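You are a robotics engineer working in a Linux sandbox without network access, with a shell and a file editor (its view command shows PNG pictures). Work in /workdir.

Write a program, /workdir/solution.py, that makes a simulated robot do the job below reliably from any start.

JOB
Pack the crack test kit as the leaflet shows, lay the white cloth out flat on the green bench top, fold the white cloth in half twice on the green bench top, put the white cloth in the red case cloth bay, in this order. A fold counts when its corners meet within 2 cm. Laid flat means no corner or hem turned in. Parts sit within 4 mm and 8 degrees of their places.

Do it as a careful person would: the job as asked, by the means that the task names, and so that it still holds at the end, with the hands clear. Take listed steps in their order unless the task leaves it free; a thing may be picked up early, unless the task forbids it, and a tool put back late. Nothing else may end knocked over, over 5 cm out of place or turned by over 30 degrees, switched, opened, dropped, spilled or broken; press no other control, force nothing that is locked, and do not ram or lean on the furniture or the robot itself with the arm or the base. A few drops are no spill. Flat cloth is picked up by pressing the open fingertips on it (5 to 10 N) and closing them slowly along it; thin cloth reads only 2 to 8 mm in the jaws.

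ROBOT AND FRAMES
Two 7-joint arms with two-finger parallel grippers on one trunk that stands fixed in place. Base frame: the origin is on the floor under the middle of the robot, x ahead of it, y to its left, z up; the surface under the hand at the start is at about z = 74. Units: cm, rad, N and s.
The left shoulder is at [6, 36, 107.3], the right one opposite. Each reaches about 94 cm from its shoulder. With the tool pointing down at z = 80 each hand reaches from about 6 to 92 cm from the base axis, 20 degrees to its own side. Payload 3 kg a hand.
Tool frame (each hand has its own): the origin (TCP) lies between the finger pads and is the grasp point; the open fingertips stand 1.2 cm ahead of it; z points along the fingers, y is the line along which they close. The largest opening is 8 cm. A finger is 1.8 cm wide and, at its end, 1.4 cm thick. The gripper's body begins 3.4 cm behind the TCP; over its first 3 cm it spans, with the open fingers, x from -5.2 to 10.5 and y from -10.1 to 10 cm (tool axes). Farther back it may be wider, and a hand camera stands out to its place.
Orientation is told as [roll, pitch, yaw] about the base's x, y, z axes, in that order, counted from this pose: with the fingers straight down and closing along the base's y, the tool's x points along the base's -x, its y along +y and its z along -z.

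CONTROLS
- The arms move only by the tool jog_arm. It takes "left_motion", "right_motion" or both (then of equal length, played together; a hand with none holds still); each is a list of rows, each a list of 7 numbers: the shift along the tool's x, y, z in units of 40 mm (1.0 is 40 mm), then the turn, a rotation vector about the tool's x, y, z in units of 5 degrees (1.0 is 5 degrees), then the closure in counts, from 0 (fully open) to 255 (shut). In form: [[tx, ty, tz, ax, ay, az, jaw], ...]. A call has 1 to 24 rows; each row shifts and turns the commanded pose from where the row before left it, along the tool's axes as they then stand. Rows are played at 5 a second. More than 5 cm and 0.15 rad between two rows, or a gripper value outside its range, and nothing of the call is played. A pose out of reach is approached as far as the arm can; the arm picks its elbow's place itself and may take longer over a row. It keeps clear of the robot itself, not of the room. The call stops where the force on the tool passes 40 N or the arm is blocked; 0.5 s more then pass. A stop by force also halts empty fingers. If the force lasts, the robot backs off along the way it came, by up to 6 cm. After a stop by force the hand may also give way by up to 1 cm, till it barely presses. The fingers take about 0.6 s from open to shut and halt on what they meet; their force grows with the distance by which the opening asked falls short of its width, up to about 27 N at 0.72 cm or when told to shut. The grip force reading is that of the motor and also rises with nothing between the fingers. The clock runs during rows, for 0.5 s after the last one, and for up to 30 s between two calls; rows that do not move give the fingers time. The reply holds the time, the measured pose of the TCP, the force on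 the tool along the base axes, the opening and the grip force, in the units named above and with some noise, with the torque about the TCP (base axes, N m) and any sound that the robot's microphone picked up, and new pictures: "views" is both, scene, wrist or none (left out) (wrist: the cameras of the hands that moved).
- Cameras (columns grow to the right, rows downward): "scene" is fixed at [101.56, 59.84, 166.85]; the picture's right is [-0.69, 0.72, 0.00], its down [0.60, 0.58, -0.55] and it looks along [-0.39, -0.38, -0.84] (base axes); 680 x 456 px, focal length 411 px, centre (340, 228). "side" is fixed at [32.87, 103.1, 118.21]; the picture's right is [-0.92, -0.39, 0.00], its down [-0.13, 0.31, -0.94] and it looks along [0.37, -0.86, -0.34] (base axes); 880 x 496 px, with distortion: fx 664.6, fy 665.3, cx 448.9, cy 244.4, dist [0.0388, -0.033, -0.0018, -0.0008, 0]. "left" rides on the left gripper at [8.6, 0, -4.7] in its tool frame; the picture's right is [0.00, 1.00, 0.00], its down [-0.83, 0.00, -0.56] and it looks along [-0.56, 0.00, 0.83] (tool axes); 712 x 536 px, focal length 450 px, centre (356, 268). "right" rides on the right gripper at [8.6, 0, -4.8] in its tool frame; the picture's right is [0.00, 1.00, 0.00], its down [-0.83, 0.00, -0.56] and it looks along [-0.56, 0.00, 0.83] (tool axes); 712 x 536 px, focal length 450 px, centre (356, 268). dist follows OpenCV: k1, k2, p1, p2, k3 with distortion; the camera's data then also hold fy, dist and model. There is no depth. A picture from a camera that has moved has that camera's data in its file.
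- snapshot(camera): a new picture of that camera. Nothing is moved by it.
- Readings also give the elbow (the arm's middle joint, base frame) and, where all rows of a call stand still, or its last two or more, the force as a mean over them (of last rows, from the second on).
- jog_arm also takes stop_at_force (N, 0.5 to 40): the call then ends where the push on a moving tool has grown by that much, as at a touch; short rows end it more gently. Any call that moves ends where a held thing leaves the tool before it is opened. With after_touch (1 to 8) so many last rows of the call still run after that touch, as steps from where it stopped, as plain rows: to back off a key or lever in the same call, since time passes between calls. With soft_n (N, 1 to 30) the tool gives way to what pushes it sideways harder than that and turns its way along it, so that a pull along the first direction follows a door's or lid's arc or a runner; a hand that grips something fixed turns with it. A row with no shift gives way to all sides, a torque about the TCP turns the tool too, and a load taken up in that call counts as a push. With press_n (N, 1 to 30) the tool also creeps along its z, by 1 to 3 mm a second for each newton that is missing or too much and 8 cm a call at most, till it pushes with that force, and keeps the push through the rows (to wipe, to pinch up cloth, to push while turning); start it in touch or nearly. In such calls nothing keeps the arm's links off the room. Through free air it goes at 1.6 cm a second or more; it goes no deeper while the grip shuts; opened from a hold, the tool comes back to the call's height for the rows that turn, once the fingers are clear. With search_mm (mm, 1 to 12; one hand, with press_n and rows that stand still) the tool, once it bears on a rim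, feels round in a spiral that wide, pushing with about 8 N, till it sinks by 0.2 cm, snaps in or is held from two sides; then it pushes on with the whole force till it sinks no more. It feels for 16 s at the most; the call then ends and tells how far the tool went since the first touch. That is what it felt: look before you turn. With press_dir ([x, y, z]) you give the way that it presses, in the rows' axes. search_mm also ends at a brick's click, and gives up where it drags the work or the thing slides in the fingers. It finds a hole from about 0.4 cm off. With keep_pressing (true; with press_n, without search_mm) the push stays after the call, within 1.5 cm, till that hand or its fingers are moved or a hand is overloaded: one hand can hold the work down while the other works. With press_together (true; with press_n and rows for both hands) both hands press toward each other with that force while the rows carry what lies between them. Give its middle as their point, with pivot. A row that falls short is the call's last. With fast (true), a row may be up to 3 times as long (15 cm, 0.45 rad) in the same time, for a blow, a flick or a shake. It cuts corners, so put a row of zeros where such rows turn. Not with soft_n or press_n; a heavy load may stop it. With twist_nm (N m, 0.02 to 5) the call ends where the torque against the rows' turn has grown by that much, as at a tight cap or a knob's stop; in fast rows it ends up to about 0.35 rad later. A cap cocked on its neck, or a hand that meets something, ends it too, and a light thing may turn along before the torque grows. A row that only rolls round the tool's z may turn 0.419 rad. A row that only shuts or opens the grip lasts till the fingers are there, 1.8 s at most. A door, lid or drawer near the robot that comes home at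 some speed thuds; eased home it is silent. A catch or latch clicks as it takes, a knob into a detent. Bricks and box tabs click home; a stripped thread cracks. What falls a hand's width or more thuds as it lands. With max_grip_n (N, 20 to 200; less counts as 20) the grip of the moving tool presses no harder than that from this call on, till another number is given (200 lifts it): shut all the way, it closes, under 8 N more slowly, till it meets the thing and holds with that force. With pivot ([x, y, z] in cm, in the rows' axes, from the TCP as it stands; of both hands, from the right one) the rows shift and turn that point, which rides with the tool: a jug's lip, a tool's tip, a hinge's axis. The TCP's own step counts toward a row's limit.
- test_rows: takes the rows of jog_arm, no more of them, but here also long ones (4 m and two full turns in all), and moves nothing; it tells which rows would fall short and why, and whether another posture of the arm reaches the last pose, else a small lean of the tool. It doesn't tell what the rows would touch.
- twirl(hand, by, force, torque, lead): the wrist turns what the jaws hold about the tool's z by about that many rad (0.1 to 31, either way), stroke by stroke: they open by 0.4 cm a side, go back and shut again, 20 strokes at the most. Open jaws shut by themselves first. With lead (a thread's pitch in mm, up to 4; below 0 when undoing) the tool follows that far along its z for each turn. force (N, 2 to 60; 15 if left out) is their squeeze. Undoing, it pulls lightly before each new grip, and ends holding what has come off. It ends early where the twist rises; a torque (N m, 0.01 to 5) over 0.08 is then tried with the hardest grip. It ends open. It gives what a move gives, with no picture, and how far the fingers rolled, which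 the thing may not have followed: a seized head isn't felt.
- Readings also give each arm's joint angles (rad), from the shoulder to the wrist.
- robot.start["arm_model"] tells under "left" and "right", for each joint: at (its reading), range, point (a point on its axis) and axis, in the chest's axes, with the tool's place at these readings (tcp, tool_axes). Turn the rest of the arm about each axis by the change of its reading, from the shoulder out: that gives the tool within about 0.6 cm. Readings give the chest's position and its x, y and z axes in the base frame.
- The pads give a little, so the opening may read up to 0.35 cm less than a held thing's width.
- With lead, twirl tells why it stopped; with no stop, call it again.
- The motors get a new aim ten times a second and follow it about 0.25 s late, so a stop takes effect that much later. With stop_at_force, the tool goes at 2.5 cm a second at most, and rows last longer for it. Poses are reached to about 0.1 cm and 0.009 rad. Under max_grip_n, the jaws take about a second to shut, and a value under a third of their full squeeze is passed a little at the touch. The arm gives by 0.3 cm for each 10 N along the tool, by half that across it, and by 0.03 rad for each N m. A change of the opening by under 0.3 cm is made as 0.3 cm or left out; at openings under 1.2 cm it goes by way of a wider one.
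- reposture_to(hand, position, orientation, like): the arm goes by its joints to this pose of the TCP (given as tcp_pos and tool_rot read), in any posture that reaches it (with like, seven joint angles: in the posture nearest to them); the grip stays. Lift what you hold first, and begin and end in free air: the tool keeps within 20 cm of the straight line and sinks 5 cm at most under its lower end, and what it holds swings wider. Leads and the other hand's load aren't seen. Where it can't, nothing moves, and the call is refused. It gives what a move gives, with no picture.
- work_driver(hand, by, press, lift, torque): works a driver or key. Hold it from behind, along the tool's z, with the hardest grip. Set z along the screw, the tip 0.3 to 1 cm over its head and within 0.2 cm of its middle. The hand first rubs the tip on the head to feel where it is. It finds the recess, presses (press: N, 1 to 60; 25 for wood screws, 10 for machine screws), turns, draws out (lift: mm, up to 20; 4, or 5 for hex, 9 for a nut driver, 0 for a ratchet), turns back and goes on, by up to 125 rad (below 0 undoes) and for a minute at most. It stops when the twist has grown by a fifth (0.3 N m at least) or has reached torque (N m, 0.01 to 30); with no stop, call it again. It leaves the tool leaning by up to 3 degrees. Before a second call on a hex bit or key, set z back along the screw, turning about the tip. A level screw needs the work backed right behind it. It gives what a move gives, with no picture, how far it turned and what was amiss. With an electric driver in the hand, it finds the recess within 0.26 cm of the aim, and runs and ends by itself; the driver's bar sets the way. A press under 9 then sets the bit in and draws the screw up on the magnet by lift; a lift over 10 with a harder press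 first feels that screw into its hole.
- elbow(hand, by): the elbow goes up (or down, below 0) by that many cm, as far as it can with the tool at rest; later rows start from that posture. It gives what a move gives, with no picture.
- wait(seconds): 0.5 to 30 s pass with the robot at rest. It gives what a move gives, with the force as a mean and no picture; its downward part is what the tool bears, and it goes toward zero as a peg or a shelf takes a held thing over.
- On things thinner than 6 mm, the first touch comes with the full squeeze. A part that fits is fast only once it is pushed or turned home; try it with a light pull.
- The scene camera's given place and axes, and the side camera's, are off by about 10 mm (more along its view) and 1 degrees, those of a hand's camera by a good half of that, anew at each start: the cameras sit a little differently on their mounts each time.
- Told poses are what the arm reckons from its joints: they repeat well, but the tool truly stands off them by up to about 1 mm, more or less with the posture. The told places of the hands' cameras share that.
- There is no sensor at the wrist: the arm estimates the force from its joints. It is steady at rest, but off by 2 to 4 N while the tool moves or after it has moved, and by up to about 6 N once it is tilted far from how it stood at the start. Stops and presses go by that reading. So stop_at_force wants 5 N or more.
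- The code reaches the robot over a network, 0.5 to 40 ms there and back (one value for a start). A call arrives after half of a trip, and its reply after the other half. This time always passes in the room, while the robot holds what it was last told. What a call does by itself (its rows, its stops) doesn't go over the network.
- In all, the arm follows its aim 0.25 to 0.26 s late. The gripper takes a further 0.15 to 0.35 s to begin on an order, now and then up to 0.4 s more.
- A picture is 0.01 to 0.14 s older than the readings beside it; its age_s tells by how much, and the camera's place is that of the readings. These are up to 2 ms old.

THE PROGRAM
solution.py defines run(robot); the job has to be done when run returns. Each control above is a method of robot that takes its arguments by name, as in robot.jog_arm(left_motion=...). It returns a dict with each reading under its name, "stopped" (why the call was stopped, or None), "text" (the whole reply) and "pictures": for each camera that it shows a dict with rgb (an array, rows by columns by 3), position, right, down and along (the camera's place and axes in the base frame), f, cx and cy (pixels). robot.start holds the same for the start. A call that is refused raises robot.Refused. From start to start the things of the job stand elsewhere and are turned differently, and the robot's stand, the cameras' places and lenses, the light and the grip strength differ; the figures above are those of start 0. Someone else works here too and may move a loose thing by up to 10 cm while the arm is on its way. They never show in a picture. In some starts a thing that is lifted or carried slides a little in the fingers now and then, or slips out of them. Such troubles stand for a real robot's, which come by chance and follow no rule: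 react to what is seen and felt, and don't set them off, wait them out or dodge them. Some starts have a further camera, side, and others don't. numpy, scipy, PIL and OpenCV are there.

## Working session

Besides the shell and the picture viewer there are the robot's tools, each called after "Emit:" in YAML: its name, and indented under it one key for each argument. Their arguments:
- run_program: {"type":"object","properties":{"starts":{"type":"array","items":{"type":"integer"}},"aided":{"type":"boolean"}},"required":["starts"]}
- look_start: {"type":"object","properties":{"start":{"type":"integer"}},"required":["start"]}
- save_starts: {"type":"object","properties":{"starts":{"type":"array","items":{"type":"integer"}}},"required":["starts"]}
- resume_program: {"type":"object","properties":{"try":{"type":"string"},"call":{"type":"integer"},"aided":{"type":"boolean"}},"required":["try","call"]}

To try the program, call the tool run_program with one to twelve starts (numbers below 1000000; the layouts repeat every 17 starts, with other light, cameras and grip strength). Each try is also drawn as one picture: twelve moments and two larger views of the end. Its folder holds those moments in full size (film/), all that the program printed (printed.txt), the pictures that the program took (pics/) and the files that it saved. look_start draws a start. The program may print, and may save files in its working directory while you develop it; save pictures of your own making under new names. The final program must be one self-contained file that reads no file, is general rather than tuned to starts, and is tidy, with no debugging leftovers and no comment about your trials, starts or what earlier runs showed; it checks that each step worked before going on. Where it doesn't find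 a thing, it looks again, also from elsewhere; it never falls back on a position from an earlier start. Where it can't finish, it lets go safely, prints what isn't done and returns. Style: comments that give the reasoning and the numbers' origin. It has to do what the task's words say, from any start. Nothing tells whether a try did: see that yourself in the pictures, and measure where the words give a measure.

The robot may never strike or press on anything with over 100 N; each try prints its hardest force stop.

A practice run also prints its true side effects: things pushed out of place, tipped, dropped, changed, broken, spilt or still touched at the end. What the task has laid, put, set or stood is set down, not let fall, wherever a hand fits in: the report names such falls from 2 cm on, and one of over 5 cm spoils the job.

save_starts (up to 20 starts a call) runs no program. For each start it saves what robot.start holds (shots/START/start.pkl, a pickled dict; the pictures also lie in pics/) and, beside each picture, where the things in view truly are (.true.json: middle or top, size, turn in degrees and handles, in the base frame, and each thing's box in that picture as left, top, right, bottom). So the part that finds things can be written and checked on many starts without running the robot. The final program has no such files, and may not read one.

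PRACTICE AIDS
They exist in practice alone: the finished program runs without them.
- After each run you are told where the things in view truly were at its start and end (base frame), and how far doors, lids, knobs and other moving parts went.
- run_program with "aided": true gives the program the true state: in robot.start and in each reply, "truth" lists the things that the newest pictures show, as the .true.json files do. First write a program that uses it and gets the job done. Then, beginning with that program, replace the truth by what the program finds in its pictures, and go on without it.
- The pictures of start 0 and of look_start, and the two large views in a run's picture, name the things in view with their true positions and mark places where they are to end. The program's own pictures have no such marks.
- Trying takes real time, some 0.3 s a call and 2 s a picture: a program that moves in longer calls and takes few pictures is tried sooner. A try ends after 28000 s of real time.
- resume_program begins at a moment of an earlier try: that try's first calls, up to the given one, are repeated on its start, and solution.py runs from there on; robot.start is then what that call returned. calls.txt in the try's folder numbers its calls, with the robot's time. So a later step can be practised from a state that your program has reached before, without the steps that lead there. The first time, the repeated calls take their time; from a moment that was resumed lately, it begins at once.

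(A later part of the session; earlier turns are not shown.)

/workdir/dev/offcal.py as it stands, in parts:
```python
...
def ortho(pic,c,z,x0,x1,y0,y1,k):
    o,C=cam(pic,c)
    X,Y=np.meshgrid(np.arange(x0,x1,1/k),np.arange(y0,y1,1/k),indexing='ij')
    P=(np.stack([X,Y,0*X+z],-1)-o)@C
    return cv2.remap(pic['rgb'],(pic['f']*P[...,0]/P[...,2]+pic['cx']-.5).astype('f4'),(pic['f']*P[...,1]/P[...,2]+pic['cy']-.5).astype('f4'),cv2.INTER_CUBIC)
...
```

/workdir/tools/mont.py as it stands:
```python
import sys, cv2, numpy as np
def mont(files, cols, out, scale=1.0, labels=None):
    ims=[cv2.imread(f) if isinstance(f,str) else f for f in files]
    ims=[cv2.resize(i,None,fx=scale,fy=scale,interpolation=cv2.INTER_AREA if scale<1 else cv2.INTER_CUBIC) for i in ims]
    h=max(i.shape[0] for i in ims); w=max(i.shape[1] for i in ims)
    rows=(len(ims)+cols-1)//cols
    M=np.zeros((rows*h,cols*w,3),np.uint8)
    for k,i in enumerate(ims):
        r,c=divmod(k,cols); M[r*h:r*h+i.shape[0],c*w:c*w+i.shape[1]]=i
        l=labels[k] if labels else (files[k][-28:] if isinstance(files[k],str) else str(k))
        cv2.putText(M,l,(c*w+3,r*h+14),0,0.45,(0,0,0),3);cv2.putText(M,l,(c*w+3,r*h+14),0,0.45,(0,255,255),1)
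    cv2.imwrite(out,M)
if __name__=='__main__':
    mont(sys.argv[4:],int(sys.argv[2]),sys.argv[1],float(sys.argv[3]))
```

```bash
cd /workdir && cat dev/m1_motion.py && cat dev/t_util.py && cat dev/t1.py
```

```text
import math
from dataclasses import dataclass, replace

import cv2
import numpy as np
from scipy import ndimage
from scipy.optimize import least_squares
from scipy.spatial.transform import Rotation

BENCH_Z = 74.0
HANDS = ("left", "right")
SHOULDER = {"left": np.array([6.0, 36.0, 107.3]), "right": np.array([6.0, -36.0, 107.3])}
TOOL_DOWN = np.diag([-1.0, 1.0, -1.0])
UP = np.array([0.0, 0.0, 1.0])
FINGERTIP = 1.2


class Unfinished(Exception):
    """A step cannot be completed."""


def unit(v):
    v = np.asarray(v, float)
    return v / np.maximum(np.linalg.norm(v, axis=-1, keepdims=True), 1e-9)


def heading(angle):
    return np.array([math.cos(angle), math.sin(angle)])


def wrap(angle, period=2 * math.pi):
    return (angle + period / 2) % period - period / 2


def at(xy, z):
    return np.array([xy[0], xy[1], z], float)


def turn_z(angle):
    c, s = math.cos(angle), math.sin(angle)
    return np.array([[c, -s, 0.0], [s, c, 0.0], [0.0, 0.0, 1.0]])


@dataclass(frozen=True)
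class Pose:
    """A tool pose: place of the TCP, heading, forward tilt of the fingers, sideways roll, opening."""
    p: np.ndarray
    yaw: float = 0.0
    tilt: float = 0.0
    roll: float = 0.0
    gap: float = 8.0

    @property
    def axes(self):
        return Rotation.from_euler("xyz", [self.roll, -self.tilt, self.yaw]).as_matrix() @ TOOL_DOWN

    def but(self, **changes):
        return replace(self, **changes)

    def moved(self, by):
        return replace(self, p=self.p + by)

    def at_height(self, z):
        return replace(self, p=at(self.p, z))

    def toward(self, other, share):
        return Pose(*(a + (b - a) * share for a, b in zip(
            (self.p, self.yaw, self.tilt, self.roll, self.gap),
            (other.p, other.yaw, other.tilt, other.roll, other.gap))))


class Arms:
    def __init__(self, robot):
        self.robot = robot
        self.reply = robot.start
        self.aim = {}
        for hand in HANDS:
            self.aim[hand] = Pose(np.zeros(3))
            gap = 0.0 if self.reply[hand + "_grip_force"] > 5 else min(8.0, self.width(hand) + 0.02)
            self.aim[hand] = self.measured(hand).but(gap=gap)

    def width(self, hand):
        return self.reply[hand + "_width"]

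    def force(self, hand):
        return np.array(self.reply.get(hand + "_mean force", self.reply[hand + "_wrist_force"]), float)

    def measured(self, hand):
        roll, pitch, yaw = self.reply[hand + "_tool_rot"]
        aim = self.aim[hand]
        return Pose(np.array(self.reply[hand + "_tcp_pos"], float), aim.yaw + wrap(yaw - aim.yaw), -pitch, roll, aim.gap)

    def _steps(self, paths, step, turn):
        now = {hand: self.aim[hand] for hand in paths}
        steps = []
        for goals in zip(*paths.values()):
            goals = dict(zip(paths, goals))
            count = 1
            for hand, goal in goals.items():
                a = now[hand]
                angle = math.hypot(abs(goal.yaw - a.yaw) + abs(goal.roll - a.roll), goal.tilt - a.tilt)
                count = max(count, math.ceil(np.linalg.norm(goal.p - a.p) / step - 1e-6), math.ceil(angle / turn))
            steps += [{hand: now[hand].toward(goals[hand], i / count) for hand in goals} for i in range(1, count + 1)]
            now = goals
        return steps

    def _rows(self, hand, steps):
        rows, before = [], self.aim[hand]
        for poses in steps:
            pose, axes = poses[hand], before.axes
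            turn = Rotation.from_matrix(axes.T @ pose.axes).as_rotvec(degrees=True)
            closure = min(255.0, max(0.0, 255 * (1 - pose.gap / 8)))
            rows.append([float(v) for v in (*(axes.T @ (pose.p - before.p) / 4), *(turn / 5), closure)])
            before = pose
        return rows

    def play(self, paths, step=4.0, turn=0.13, **options):
        """Moves the hands through their lists of poses, in step. Returns why it stopped, or None."""
        steps = self._steps(paths, step, turn)
        for first in range(0, len(steps), 24):
            chunk = steps[first:first + 24]
            lines = {hand: [self.aim[hand]] + [poses[hand] for poses in chunk] for hand in paths}
            self.reply = self.robot.jog_arm(**{hand + "_motion": self._rows(hand, chunk) for hand in paths}, **options)
            stopped = self.reply["stopped"]
            for hand, line in lines.items():
                self.aim[hand] = line[-1]
                now = self.measured(hand)
                if stopped:
                    fine = [a.toward(b, s) for a, b in zip(line, line[1:]) for s in np.linspace(0, 1, 11)]
                    self.aim[hand] = min(fine, key=lambda q: np.linalg.norm(q.p - now.p) + 5 * abs(q.yaw - now.yaw) + 5 * abs(q.tilt - now.tilt))
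                if np.linalg.norm(self.aim[hand].p - now.p) > 0.6 or "press_n" in options or "soft_n" in options:
                    self.aim[hand] = self.aim[hand].but(p=now.p)
            if stopped:
                return stopped
        return None

    def move(self, hand, *poses, **options):
        return self.play({hand: list(poses)}, **options)

    def set_gap(self, hand, gap, **options):
        self.aim[hand] = self.aim[hand].but(gap=gap)
        return self.move(hand, self.aim[hand], **options)

def pr(A, tag, h='right'):
    l = A.reply; print(tag, l['t'], l[h+'_tcp_pos'], l[h+'_tool_rot'], l[h+'_wrist_force'], l[h+'_width'], l[h+'_grip_force'], (l['stopped'] or '')[:70])

def cloth(A, cam, tag=''):
    r = A.robot.snapshot(camera=cam)
    for t in r['truth']:
        if t['name'] == 'white cloth':
            print('  cloth', tag, cam, t['own_corners'], t['lies_open'], t['top_z']); A.C = np.array(t['own_corners']); return A.C
    print('  cloth not seen', cam)

def over(xy, dist=42, yaw=0.0, lean=0.0):
    q = Pose(np.zeros(3), yaw, lean - 0.59); R = q.axes
    return q.but(p=at(xy, 74) - dist * R @ np.array([-.56, 0, .83]) - R @ np.array([8.6, 0, -4.7]))

def pinch(A, h, xy, yaw, gap=3.0, tilt=0.0, n=6, press=7):
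    g = Pose(at(xy, 77.0), yaw, tilt, gap=gap)
    A.move(h, g.at_height(max(84, min(A.aim[h].p[2], 90))), g.at_height(79)); A.move(h, g.at_height(74.6), step=0.4, stop_at_force=6); pr(A, 'touch', h)
    g = A.aim[h]
    A.move(h, g, g, *[g.but(gap=gap * (1 - i / n)) for i in range(1, n + 1)], g.but(gap=0), g.but(gap=0), press_n=press); pr(A, 'pinch', h)

H = math.pi / 2
def both(A, l, r, **k):
    A.play({'left': l, 'right': r}, **k); pr(A, 'L', 'left'); pr(A, 'R')

def pinch2(A, l, r, press=7):
    both(A, [l.at_height(min(A.aim['left'].p[2], 92)), l.at_height(78)], [r.at_height(min(A.aim['right'].p[2], 92)), r.at_height(78)])
    A.play({'left': [l.at_height(75.7)], 'right': [r.at_height(75.7)]}, step=0.8)
    seq = lambda g: [g, g, g] + [g.but(gap=w) for w in np.arange(g.gap - .5, 1.2, -.5)] + [g.but(gap=0)] * 5
    both(A, seq(A.aim['left']), seq(A.aim['right']), press_n=press)

def lean(q, fwd):
    """pose q leaned forward (about base y) by fwd"""
    R = Rotation.from_rotvec([0, -fwd, 0]).as_matrix() @ q.axes @ TOOL_DOWN
    r, p, y = Rotation.from_matrix(R).as_euler('xyz')
    return q.but(yaw=q.yaw + wrap(y - q.yaw), tilt=-p, roll=r)

def grab(A, poses, press=7, dw=0.35):
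    A.play({h: [g.at_height(min(A.aim[h].p[2], 90)), g.at_height(77.5)] for h, g in poses.items()})
    A.play({h: [g.at_height(75.5)] for h, g in poses.items()}, step=.7)
    def seq(g):
        ws = [g.gap] * 3 + list(np.linspace(g.gap - dw, 1.2, 9)) + [0] * 6
        return [g.but(gap=w, p=g.p + [0.004 * (i % 2), 0, 0]) for i, w in enumerate(ws)]
    A.play({h: seq(A.aim[h]) for h in poses}, press_n=press)
    for h in poses: pr(A, 'grab', h)

def run(robot):
    A = Arms(robot); L, R = A.aim['left'], A.aim['right']; y0 = -14
    s = L.p[1] - R.p[1] - 1
    P = lambda x, z, s, t=0: ([lean(L.but(p=np.array([x, y0 + s / 2, z])), t)], [lean(R.but(p=np.array([x, y0 - s / 2, z])), t)])
    both(A, *P(30, 114, s), step=3); both(A, *P(30, 105, s), step=3); cloth(A, 'side')
    both(A, *P(46, 103, s), step=2); cloth(A, 'side')
    both(A, *P(70, 78, s), step=3)
    both(A, [A.aim['left'].but(gap=3)], [A.aim['right'].but(gap=3)])
    both(A, [A.aim['left'].moved(UP * 22), Pose(np.array([42., 20, 100]), -.8)], [A.aim['right'].moved(UP * 22), over((55, y0))]); C = cloth(A, 'right')
    k = 3.0 * math.sqrt(.5); Q = math.pi / 4
    grab(A, {'left': Pose(at(C[3, :2] + [k, -k], 76), -Q, gap=4), 'right': Pose(at(C[2, :2] + [k, k], 76), Q, gap=4)})
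    both(A, [A.aim['left'].at_height(79)], [A.aim['right'].at_height(79)], step=1); C = cloth(A, 'left'); robot.snapshot(camera='right')
    if min(A.width('left'), A.width('right')) < .08: return
    L, R = A.aim['left'], A.aim['right']
    both(A, *P(50, 97, 30), step=4); both(A, *P(64, 114, 30), step=4)
    both(A, *P(64, 114, 38), step=0.4, stop_at_force=5); cloth(A, 'scene')
    s = A.aim['left'].p[1] - A.aim['right'].p[1] - 0.8
    both(A, *P(82, 113, s, 0.6), step=3); cloth(A, 'side')
    both(A, *P(74, 105, s, 0.4), step=2); both(A, *P(66, 103, s, 0.2), step=2); cloth(A, 'side')
    both(A, *P(44, 78, s), step=3); both(A, *P(40, 75.6, s), step=1); cloth(A, 'left'); robot.snapshot(camera='right')
    both(A, [A.aim['left'].but(gap=4)], [A.aim['right'].but(gap=4)])
    both(A, [A.aim['left'].moved(UP * 22), Pose(np.array([42., 22, 100]), -.8)], [A.aim['right'].moved(UP * 22), over((57, y0), 48)]); cloth(A, 'right')
```

```bash
cd /workdir && cat dev/t_pack.py && cat dev/geom.py && cat dev/offcal.py && cat tools/last.sh && ls . runs dev view
```

```text
def pr(A, tag, h='left'):
    l = A.reply; print(tag, l['t'], l[h+'_tcp_pos'], l[h+'_tool_rot'], l[h+'_wrist_force'], l[h+'_moment'], l[h+'_width'], l[h+'_grip_force'], (l['stopped'] or '')[:90], l.get('sound',''))

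def run(robot):
    A = Arms(robot); h = 'left'
    T = {t['name']: t for t in robot.start['truth']}
    c = np.array(T['red case']['centre'][:2])
    A.move('right', Pose(np.array([45., -45, 108])))
    jobs = [('blue cleaner can', (11.85, 10.4), 15, 1.7, 5.0, 78, 0), ('red dye can', (11.85, .9), 15, 1.7, 5.0, 78, 0), ('white developer can', (11.85, -8.6), 15, 1.7, 5.0, 78, 0),
            ('inspection torch', (4.05, -11.45), 11.2, 1.5, 2.4, 76.4, .3), ('stand magnifier', (-2.15, -11.45), 4.6, .9, 2.9, 76.4, .3), ('brass block brush', (-10.95, -11.45), 4, .4, 2.6, 76.4, 0)]
    for name, off, H, d, w, rim, tilt in jobs:
        xy = np.array(T[name]['centre'][:2]); yaw = -0.4
        if 'brush' in name: yaw = wrap(math.radians(T[name]['yaw'] + 90), math.pi)
        g = Pose(at(xy, 74 + H - d), yaw, tilt, gap=w + 1.6)
        A.move(h, A.aim[h].at_height(105), g.at_height(105), g.at_height(g.p[2] + 6), g.at_height(g.p[2] + 6)); robot.snapshot(camera=h)
        A.move(h, g, step=1.5); pr(A, 'at ' + name)
        A.set_gap(h, 0); pr(A, 'grip')
        m = A.measured(h); foot = m.axes.T @ (at(xy, 74) - m.p); foot[1] = (m.axes.T @ (-UP * (H - d)))[1]
        g = g.but(gap=0); q = g.but(p=at(c + off, rim + 0.3 + H - d), yaw=0)
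        A.move(h, g.at_height(105), q.at_height(105), q.moved(UP * 3), step=3); A.move(h, q, step=1)
        for i in range(4):
            m = A.measured(h); e = c + off - (m.p + m.axes @ foot)[:2]; print('  err', e.round(3))
            if np.linalg.norm(e) < 0.06: break
            A.move(h, A.aim[h].moved(at(e * .7, 0)))
        robot.snapshot(camera=h); pr(A, 'hover')
        A.move(h, A.aim[h].at_height(74.4 + H - d - 0.3), step=0.25, stop_at_force=6); pr(A, 'down to %.2f' % (74.4 + H - d))
        if A.measured(h).p[2] > 74.4 + H - d + 0.5:
            A.move(h, A.aim[h], A.aim[h], press_n=10, search_mm=4, press_dir=[float(v) for v in A.aim[h].axes.T @ -UP]); pr(A, 'search'); print(A.reply['text'][-400:])
        A.set_gap(h, w + 0.8); pr(A, 'open')
        A.move(h, A.aim[h].moved(UP * 6), step=2); robot.snapshot(camera=h)
    A.move(h, A.aim[h].at_height(105), Pose(np.array([45., 25, 108]))); robot.snapshot(camera=h)
import sys; sys.path.insert(0,'/workdir/dev')
from offcal import *
from scipy.ndimage import map_coordinates
from mont import mont
def proj(pic,c,P):
    o,C=cam(pic,c); Q=(P-o)@C
    return pic['f']*Q[:,:2]/Q[:,2:]+[pic['cx']-.5,pic['cy']-.5]
def snap(pic,uv,n,reach):
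    im=pic.setdefault('f32',cv2.GaussianBlur(pic['rgb'].astype('f4'),(0,0),0.7))
    s=np.arange(-reach-1,reach+1.01,0.25)
    X=(uv[:,None]+n[:,None]*s[None,:,None]).astype('f4')
    p=cv2.remap(im,X[...,0],X[...,1],cv2.INTER_CUBIC)
    g=np.linalg.norm(p[:,4:]-p[:,:-4],axis=2); s=s[2:-2]
    k=g[:,1:-1].argmax(1)+1; i=np.arange(len(k))
    a,b,c=g[i,k-1],g[i,k],g[i,k+1]
    d=s[k]+0.25*0.5*(a-c)/np.minimum(a-2*b+c,-1e-6)
    ok=(b>6)&(b>=a)&(b>=c)&(uv[:,0]>6)&(uv[:,0]<705)&(uv[:,1]>6)&(uv[:,1]<529)&~((uv[:,1]>395)&((uv[:,0]<185)|(uv[:,0]>515)))
    return uv+n*d[:,None],ok
def circ(x,y,z,r,n=60):
    a=np.arange(n)*2*np.pi/n
    return np.c_[x+r*np.cos(a),y+r*np.sin(a),z+0*a],np.c_[-np.sin(a),np.cos(a),0*a]
def rect(x,y,z,a,b,m=0.2):
    P=[];T=[]
    for s in(-1,1):
        for t in np.linspace(-1,1,14): 
            P.append((x+s*a,y+t*(b-m),z));T.append((0,1,0)); P.append((x+t*(a-m),y+s*b,z));T.append((1,0,0))
    return np.array(P),np.array(T,float)
def model(g):
    px,py,dy,r,z,tx,ta,tb,z2,x1,y1,r1,x2,r2,x3,a3,b3=g
    L=[circ(px,py+k*dy,z,r) for k in(-1,0,1)]+[rect(tx,py+k*dy,z,ta,tb) for k in(-1,0,1)]+[circ(x1,y1,z2,r1),circ(x2,y1,z2,r2),rect(x3,y1,z2,a3,b3)]
    return np.vstack([l[0] for l in L]),np.vstack([l[1] for l in L])
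if __name__=='__main__':
    V=[S[i][3] for i in range(8)]
    x=np.r_[np.load('dev/cal2_left.npy'),67.35,30.9,9.5,2.7,78,63.5,.6,2.25,76.4,59.55,18.6,1.68,53.4,1.92,44.6,4.1,1.4]
    for reach in(3,2,1.5,1.5):
        P,T=model(x[6:]); O=[]
        for v in V:
            uv=proj(v,x[:6],P); t=proj(v,x[:6],P+.01*T)-uv; n=np.c_[-t[:,1],t[:,0]]/np.linalg.norm(t,axis=1)[:,None]
            q,ok=snap(v,uv,n,reach); O.append((q,n,ok))
        def res(x):
            P,_=model(x[6:]); return np.concatenate([((proj(v,x[:6],P)-q)*n).sum(1)[ok] for v,(q,n,ok) in zip(V,O)])
        x=least_squares(res,x,loss='cauchy',f_scale=0.5).x
        r=res(x); print(len(r),np.median(abs(r)),x[:3],np.degrees(x[3:6]))
    print(dict(zip('px,py,dy,r,z,tx,ta,tb,z2,x1,y1,r1,x2,r2,x3,a3,b3'.split(','),np.round(x[6:],3).tolist())))
    P,_=model(x[6:])
    for v,(q,n,ok) in zip(V,O):
        r=((proj(v,x[:6],P)-q)*n).sum(1)[ok]; s=np.linalg.lstsq(n[ok],np.clip(r,-1.5,1.5),rcond=None)[0]; print(ok.sum(),s)
import pickle,sys,numpy as np,cv2
sys.path.insert(0,'/workdir/dev'); sys.path.insert(0,'/workdir/tools')
from base import *
from scipy.optimize import least_squares
S=pickle.load(open('/workdir/runs/003_start2/shots.pkl','rb'))
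def cam(pic,c):
    C=np.array([pic['right'],pic['down'],pic['along']]).T
    return pic['position']+C@c[:3], C@Rot.from_rotvec(c[3:]).as_matrix()
def ortho(pic,c,z,x0,x1,y0,y1,k):
    o,C=cam(pic,c)
    X,Y=np.meshgrid(np.arange(x0,x1,1/k),np.arange(y0,y1,1/k),indexing='ij')
    P=(np.stack([X,Y,0*X+z],-1)-o)@C
    return cv2.remap(pic['rgb'],(pic['f']*P[...,0]/P[...,2]+pic['cx']-.5).astype('f4'),(pic['f']*P[...,1]/P[...,2]+pic['cy']-.5).astype('f4'),cv2.INTER_CUBIC)
if __name__=='__main__':
  for h in('left','right'):
    V=[s[3] for s in S if s[0]==h]
    sift=cv2.SIFT_create(contrastThreshold=0.015)
    m=np.full((536,712),255,np.uint8); m[395:,:190]=0; m[395:,515:]=0
    F=[sift.detectAndCompute(cv2.cvtColor(v['rgb'],cv2.COLOR_RGB2GRAY),m) for v in V]
    M=[]
    for i in range(len(V)):
        for j in range(i):
            for a,b in cv2.BFMatcher().knnMatch(F[i][1],F[j][1],k=2):
                if a.distance<0.75*b.distance: M.append((i,j,*F[i][0][a.queryIdx].pt,*F[j][0][a.trainIdx].pt))
    M=np.array(M); I=M[:,0].astype(int);J=M[:,1].astype(int)
    def res(c):
        cs=[cam(v,c) for v in V]; O=np.array([x[0] for x in cs]);C=np.array([x[1] for x in cs])
        def ray(I,uv): 
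            d=np.einsum('nij,nj->ni',C[I],np.c_[(uv+0.25-[356,268])/450.5,np.ones(len(I))]); return d/np.linalg.norm(d,axis=1)[:,None]
        a,b=ray(I,M[:,2:4]),ray(J,M[:,4:6]); n=np.cross(a,b); n/=np.linalg.norm(n,axis=1)[:,None]
        return (n*(O[I]-O[J])).sum(1)
    c=np.zeros(6)
    for fs in(0.5,0.15,0.05): c=least_squares(res,c,loss='cauchy',f_scale=fs,x_scale=[1,1,1,.02,.02,.02]).x
    r=res(c); print(h,len(r),(abs(r)<0.1).sum(),np.median(abs(r)),c[:3],np.degrees(c[3:]))
    np.save(f'/workdir/dev/cal2_{h}.npy',c)
cd /workdir; date; R=$(ls -d runs/* | tail -1); echo $R; tail -1 $R/calls.txt; python3 tools/mont.py view/a.png ${1:-4} ${2:-0.66} $(ls $R/pics/*.png | grep -v /000_ | tail -n +${3:-2})
.:
dev
pics
runs
shots
solution.py
start0
tools
view

dev:
base.py
cal2_left.npy
cal2_right.npy
geom.py
m1_motion.py
offcal.py
t1.py
t_pack.py
t_util.py

runs:
002_start2
003_start2
004_start2
005_start2
006_start2
007_start2
008_start2
009_start2

view:
a.png
b.png
```

Emit:
resume_program:
  try: "007_start2"
  call: 97
  aided: true

```text
start 2: the program ran to its end; ended at 197 s after 15 calls; force stops 0; side effects: kit cloth is still touched; picture: runs/010_start2/film.png
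truly, at the start (base frame, cm): blue cleaner can middle [62.7, -0.9, 81.5], turned 39.0 degrees; red dye can middle [53.6, 5.8, 81.5], turned -50.0 degrees; white developer can middle [44.2, 0.7, 81.5], turned -156.0 degrees; inspection torch middle [71.4, 9.2, 79.6], turned 99.0 degrees; stand magnifier middle [55.2, -7.4, 76.3], turned -77.0 degrees; brass block brush middle [42.8, -10.8, 76.0], turned -20.0 degrees; white cloth middle [60.1, -25.0, 74.6], its own corners [[48.9, -22.8, 74.2], [40.4, -38.3, 74.1], [73.2, -30.1, 74.1], [80.2, -10.2, 74.1]], 54% lying open; green bench top top [65.5, 0.0, 74.0], turned -90.0 degrees; red case cloth bay top [50.9, 33.8, 74.4], turned -90.0 degrees; red case middle [55.5, 30.0, 76.4], turned -90.0 degrees; test kit leaflet middle [86.1, 32.7, 87.3], turned -89.0 degrees
truly, at the end (base frame, cm): blue cleaner can middle [67.4, 40.4, 81.9], turned 62.0 degrees; red dye can middle [67.4, 30.9, 81.9], turned -28.0 degrees; white developer can middle [67.4, 21.4, 81.9], turned -134.0 degrees; inspection torch middle [59.6, 18.5, 80.0], turned 122.0 degrees; stand magnifier middle [53.3, 18.7, 76.7], turned -54.0 degrees; brass block brush middle [44.7, 18.7, 76.4], turned -90.0 degrees; white cloth middle [54.1, -11.9, 74.5], its own corners [[71.2, -2.9, 74.1], [72.6, -26.6, 74.1], [38.6, -30.5, 78.8], [34.7, -0.6, 74.2]], 82% lying open; green bench top top [65.5, 0.0, 74.0], turned -90.0 degrees; red case cloth bay top [50.9, 33.9, 74.4], turned -90.0 degrees; red case middle [55.5, 30.0, 76.4], turned -90.0 degrees
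L 170.2 [30.1, -0.42, 113.99] [-0.003, 0.004, -1.567] [0.1, 0.1, 0.6] 0.29 20.3 
R 170.2 [29.97, -27.55, 113.99] [0.0, 0.0, 1.567] [1.1, -0.6, -0.1] 0.19 20.0 
L 171.3 [30.09, -0.41, 104.97] [-0.003, 0.002, -1.567] [-0.4, -1.1, 0.8] 0.29 20.4 
R 171.3 [29.92, -27.57, 105.02] [0.0, -0.002, 1.569] [-0.7, 1.1, 1.4] 0.19 20.5 
  cloth  side [[32.2, -3.4, 102.4], [29.8, -26.0, 103.7], [29.8, -29.6, 70.6], [34.2, 1.6, 67.8]] 0.11 105.1
L 173.7 [46.07, -0.38, 103.01] [-0.003, 0.004, -1.567] [-0.9, -0.2, 1.3] 0.29 20.4 
R 173.7 [45.98, -27.56, 103.01] [0.0, 0.0, 1.569] [-1.2, -0.1, 0.6] 0.19 19.7 
  cloth  side [[48.4, -3.2, 100.7], [45.9, -26.0, 101.7], [33.1, -30.0, 72.6], [34.2, 0.5, 69.0]] 0.33 103.2
L 176.7 [69.97, -0.26, 78.01] [-0.003, 0.0, -1.569] [-0.3, -0.7, 1.8] 0.29 20.2 
R 176.7 [69.99, -27.63, 78.11] [-0.001, -0.002, 1.567] [-0.4, -1.5, 1.1] 0.19 20.1 
L 177.8 [70.08, -0.2, 78.01] [-0.003, 0.001, -1.569] [0.0, -0.7, 0.5] 2.98 0.0 
R 177.8 [70.01, -27.65, 77.98] [-0.001, -0.002, 1.567] [-1.0, -1.5, 0.7] 2.98 0.1 
L 182.1 [41.99, 20.04, 100.12] [0.007, 0.0, -0.801] [-1.3, -0.4, 0.8] 7.96 0.0 
R 182.1 [59.4, -14.11, 107.43] [-0.009, 0.588, -0.009] [0.5, -2.4, 0.8] 7.98 0.1 
  cloth  right [[72.1, -3.7, 74.1], [73.7, -26.3, 74.1], [38.3, -30.2, 74.1], [35.7, 1.0, 74.2]] 0.86 75.8
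grab 195.7 [37.88, -0.94, 75.44] [0.001, 0.0, -0.78] [-0.5, -1.4, 6.4] 0.0 15.5 
grab 195.7 [40.38, -28.18, 75.37] [-0.002, 0.0, 0.785] [-2.2, -0.6, 16.7] 0.29 3.0 
L 197.0 [37.85, -0.87, 78.7] [0.001, 0.002, -0.78] [-0.3, -0.5, 0.7] 0.0 15.9 
R 197.0 [40.34, -28.16, 78.91] [0.0, 0.0, 0.784] [-1.7, -1.2, 1.1] 0.29 3.1 
  cloth  left [[71.2, -2.9, 74.1], [72.6, -26.6, 74.1], [38.6, -30.5, 78.8], [34.7, -0.6, 74.2]] 0.82 78.8
```

```bash
cd /workdir && sh tools/last.sh 3 0.7 1; ls runs/010_start2/pics; tail -22 runs/010_start2/calls.txt | cut -c1-200
```

```text
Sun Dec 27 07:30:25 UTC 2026
runs/010_start2
112 197.0 s snapshot
125_side.json
125_side.png
127_side.json
127_side.png
132_right.json
132_right.png
138_left.json
138_left.png
139_right.json
139_right.png
91 162.5 s jog_arm
92 164.8 s jog_arm
93 164.8 s snapshot
94 166.4 s jog_arm
95 166.4 s snapshot
96 166.4 s snapshot
97 168.9 s jog_arm
98 170.2 s jog_arm
99 171.3 s jog_arm
100 171.4 s snapshot
101 173.7 s jog_arm
102 173.7 s snapshot
103 176.7 s jog_arm
104 177.8 s jog_arm
105 182.1 s jog_arm
106 182.1 s snapshot
107 185.0 s jog_arm
108 186.1 s jog_arm
109 195.7 s jog_arm
110 197.0 s jog_arm
111 197.0 s snapshot
112 197.0 s snapshot
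```

View /workdir/view/a.png

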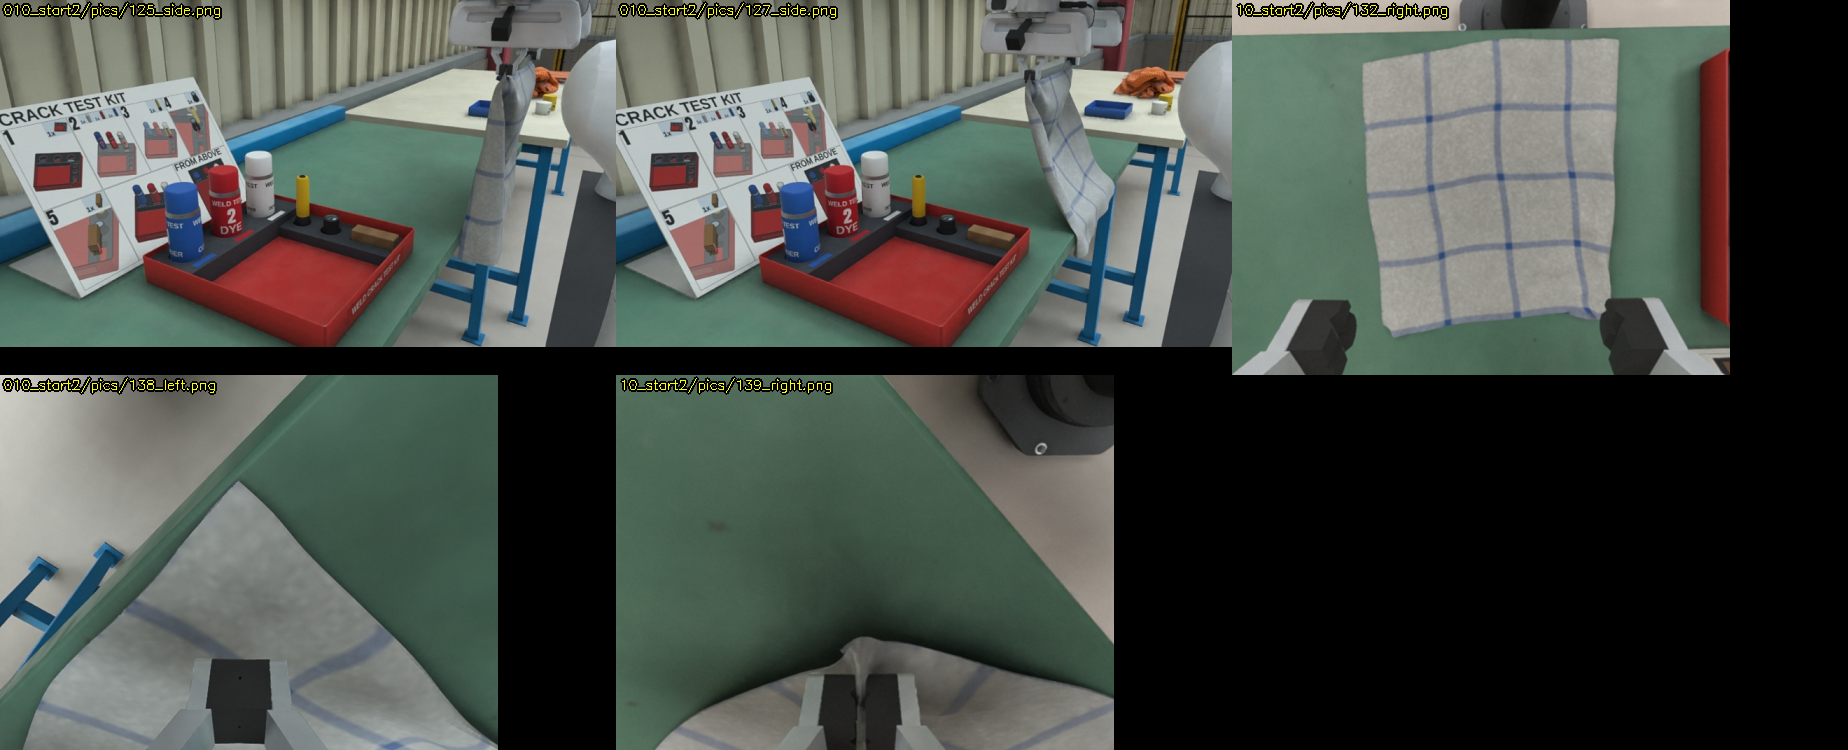

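```bash
cd /workdir && python3 - <<'E'
import sys; sys.path.insert(0,'dev')
from offcal import *
cal={h:np.load(f'dev/cal2_{h}.npy') for h in('left','right')}
L=[]
for i,s in enumerate(S):
    if s[0]=='right':
        im=ortho(s[3],cal['right'],74.2,34,88,-48,0,14)
        im=np.ascontiguousarray(im[::-1,::-1])
        for n,p in zip('ABCD',[[48.9,-22.8],[40.4,-38.3],[73.2,-30.1],[80.2,-10.2]]):
            u,v=int((0-p[1])*14),int((88-p[0])*14); cv2.circle(im,(u,v),4,(255,0,0),1); cv2.putText(im,n,(u+5,v),0,.6,(255,0,0),2)
        L.append(im)
print(len(L))
cv2.imwrite('view/a.png',np.vstack([np.hstack(L[:3]),np.hstack(L[3:6])])[...,::-1])
E
```

```text
6
```

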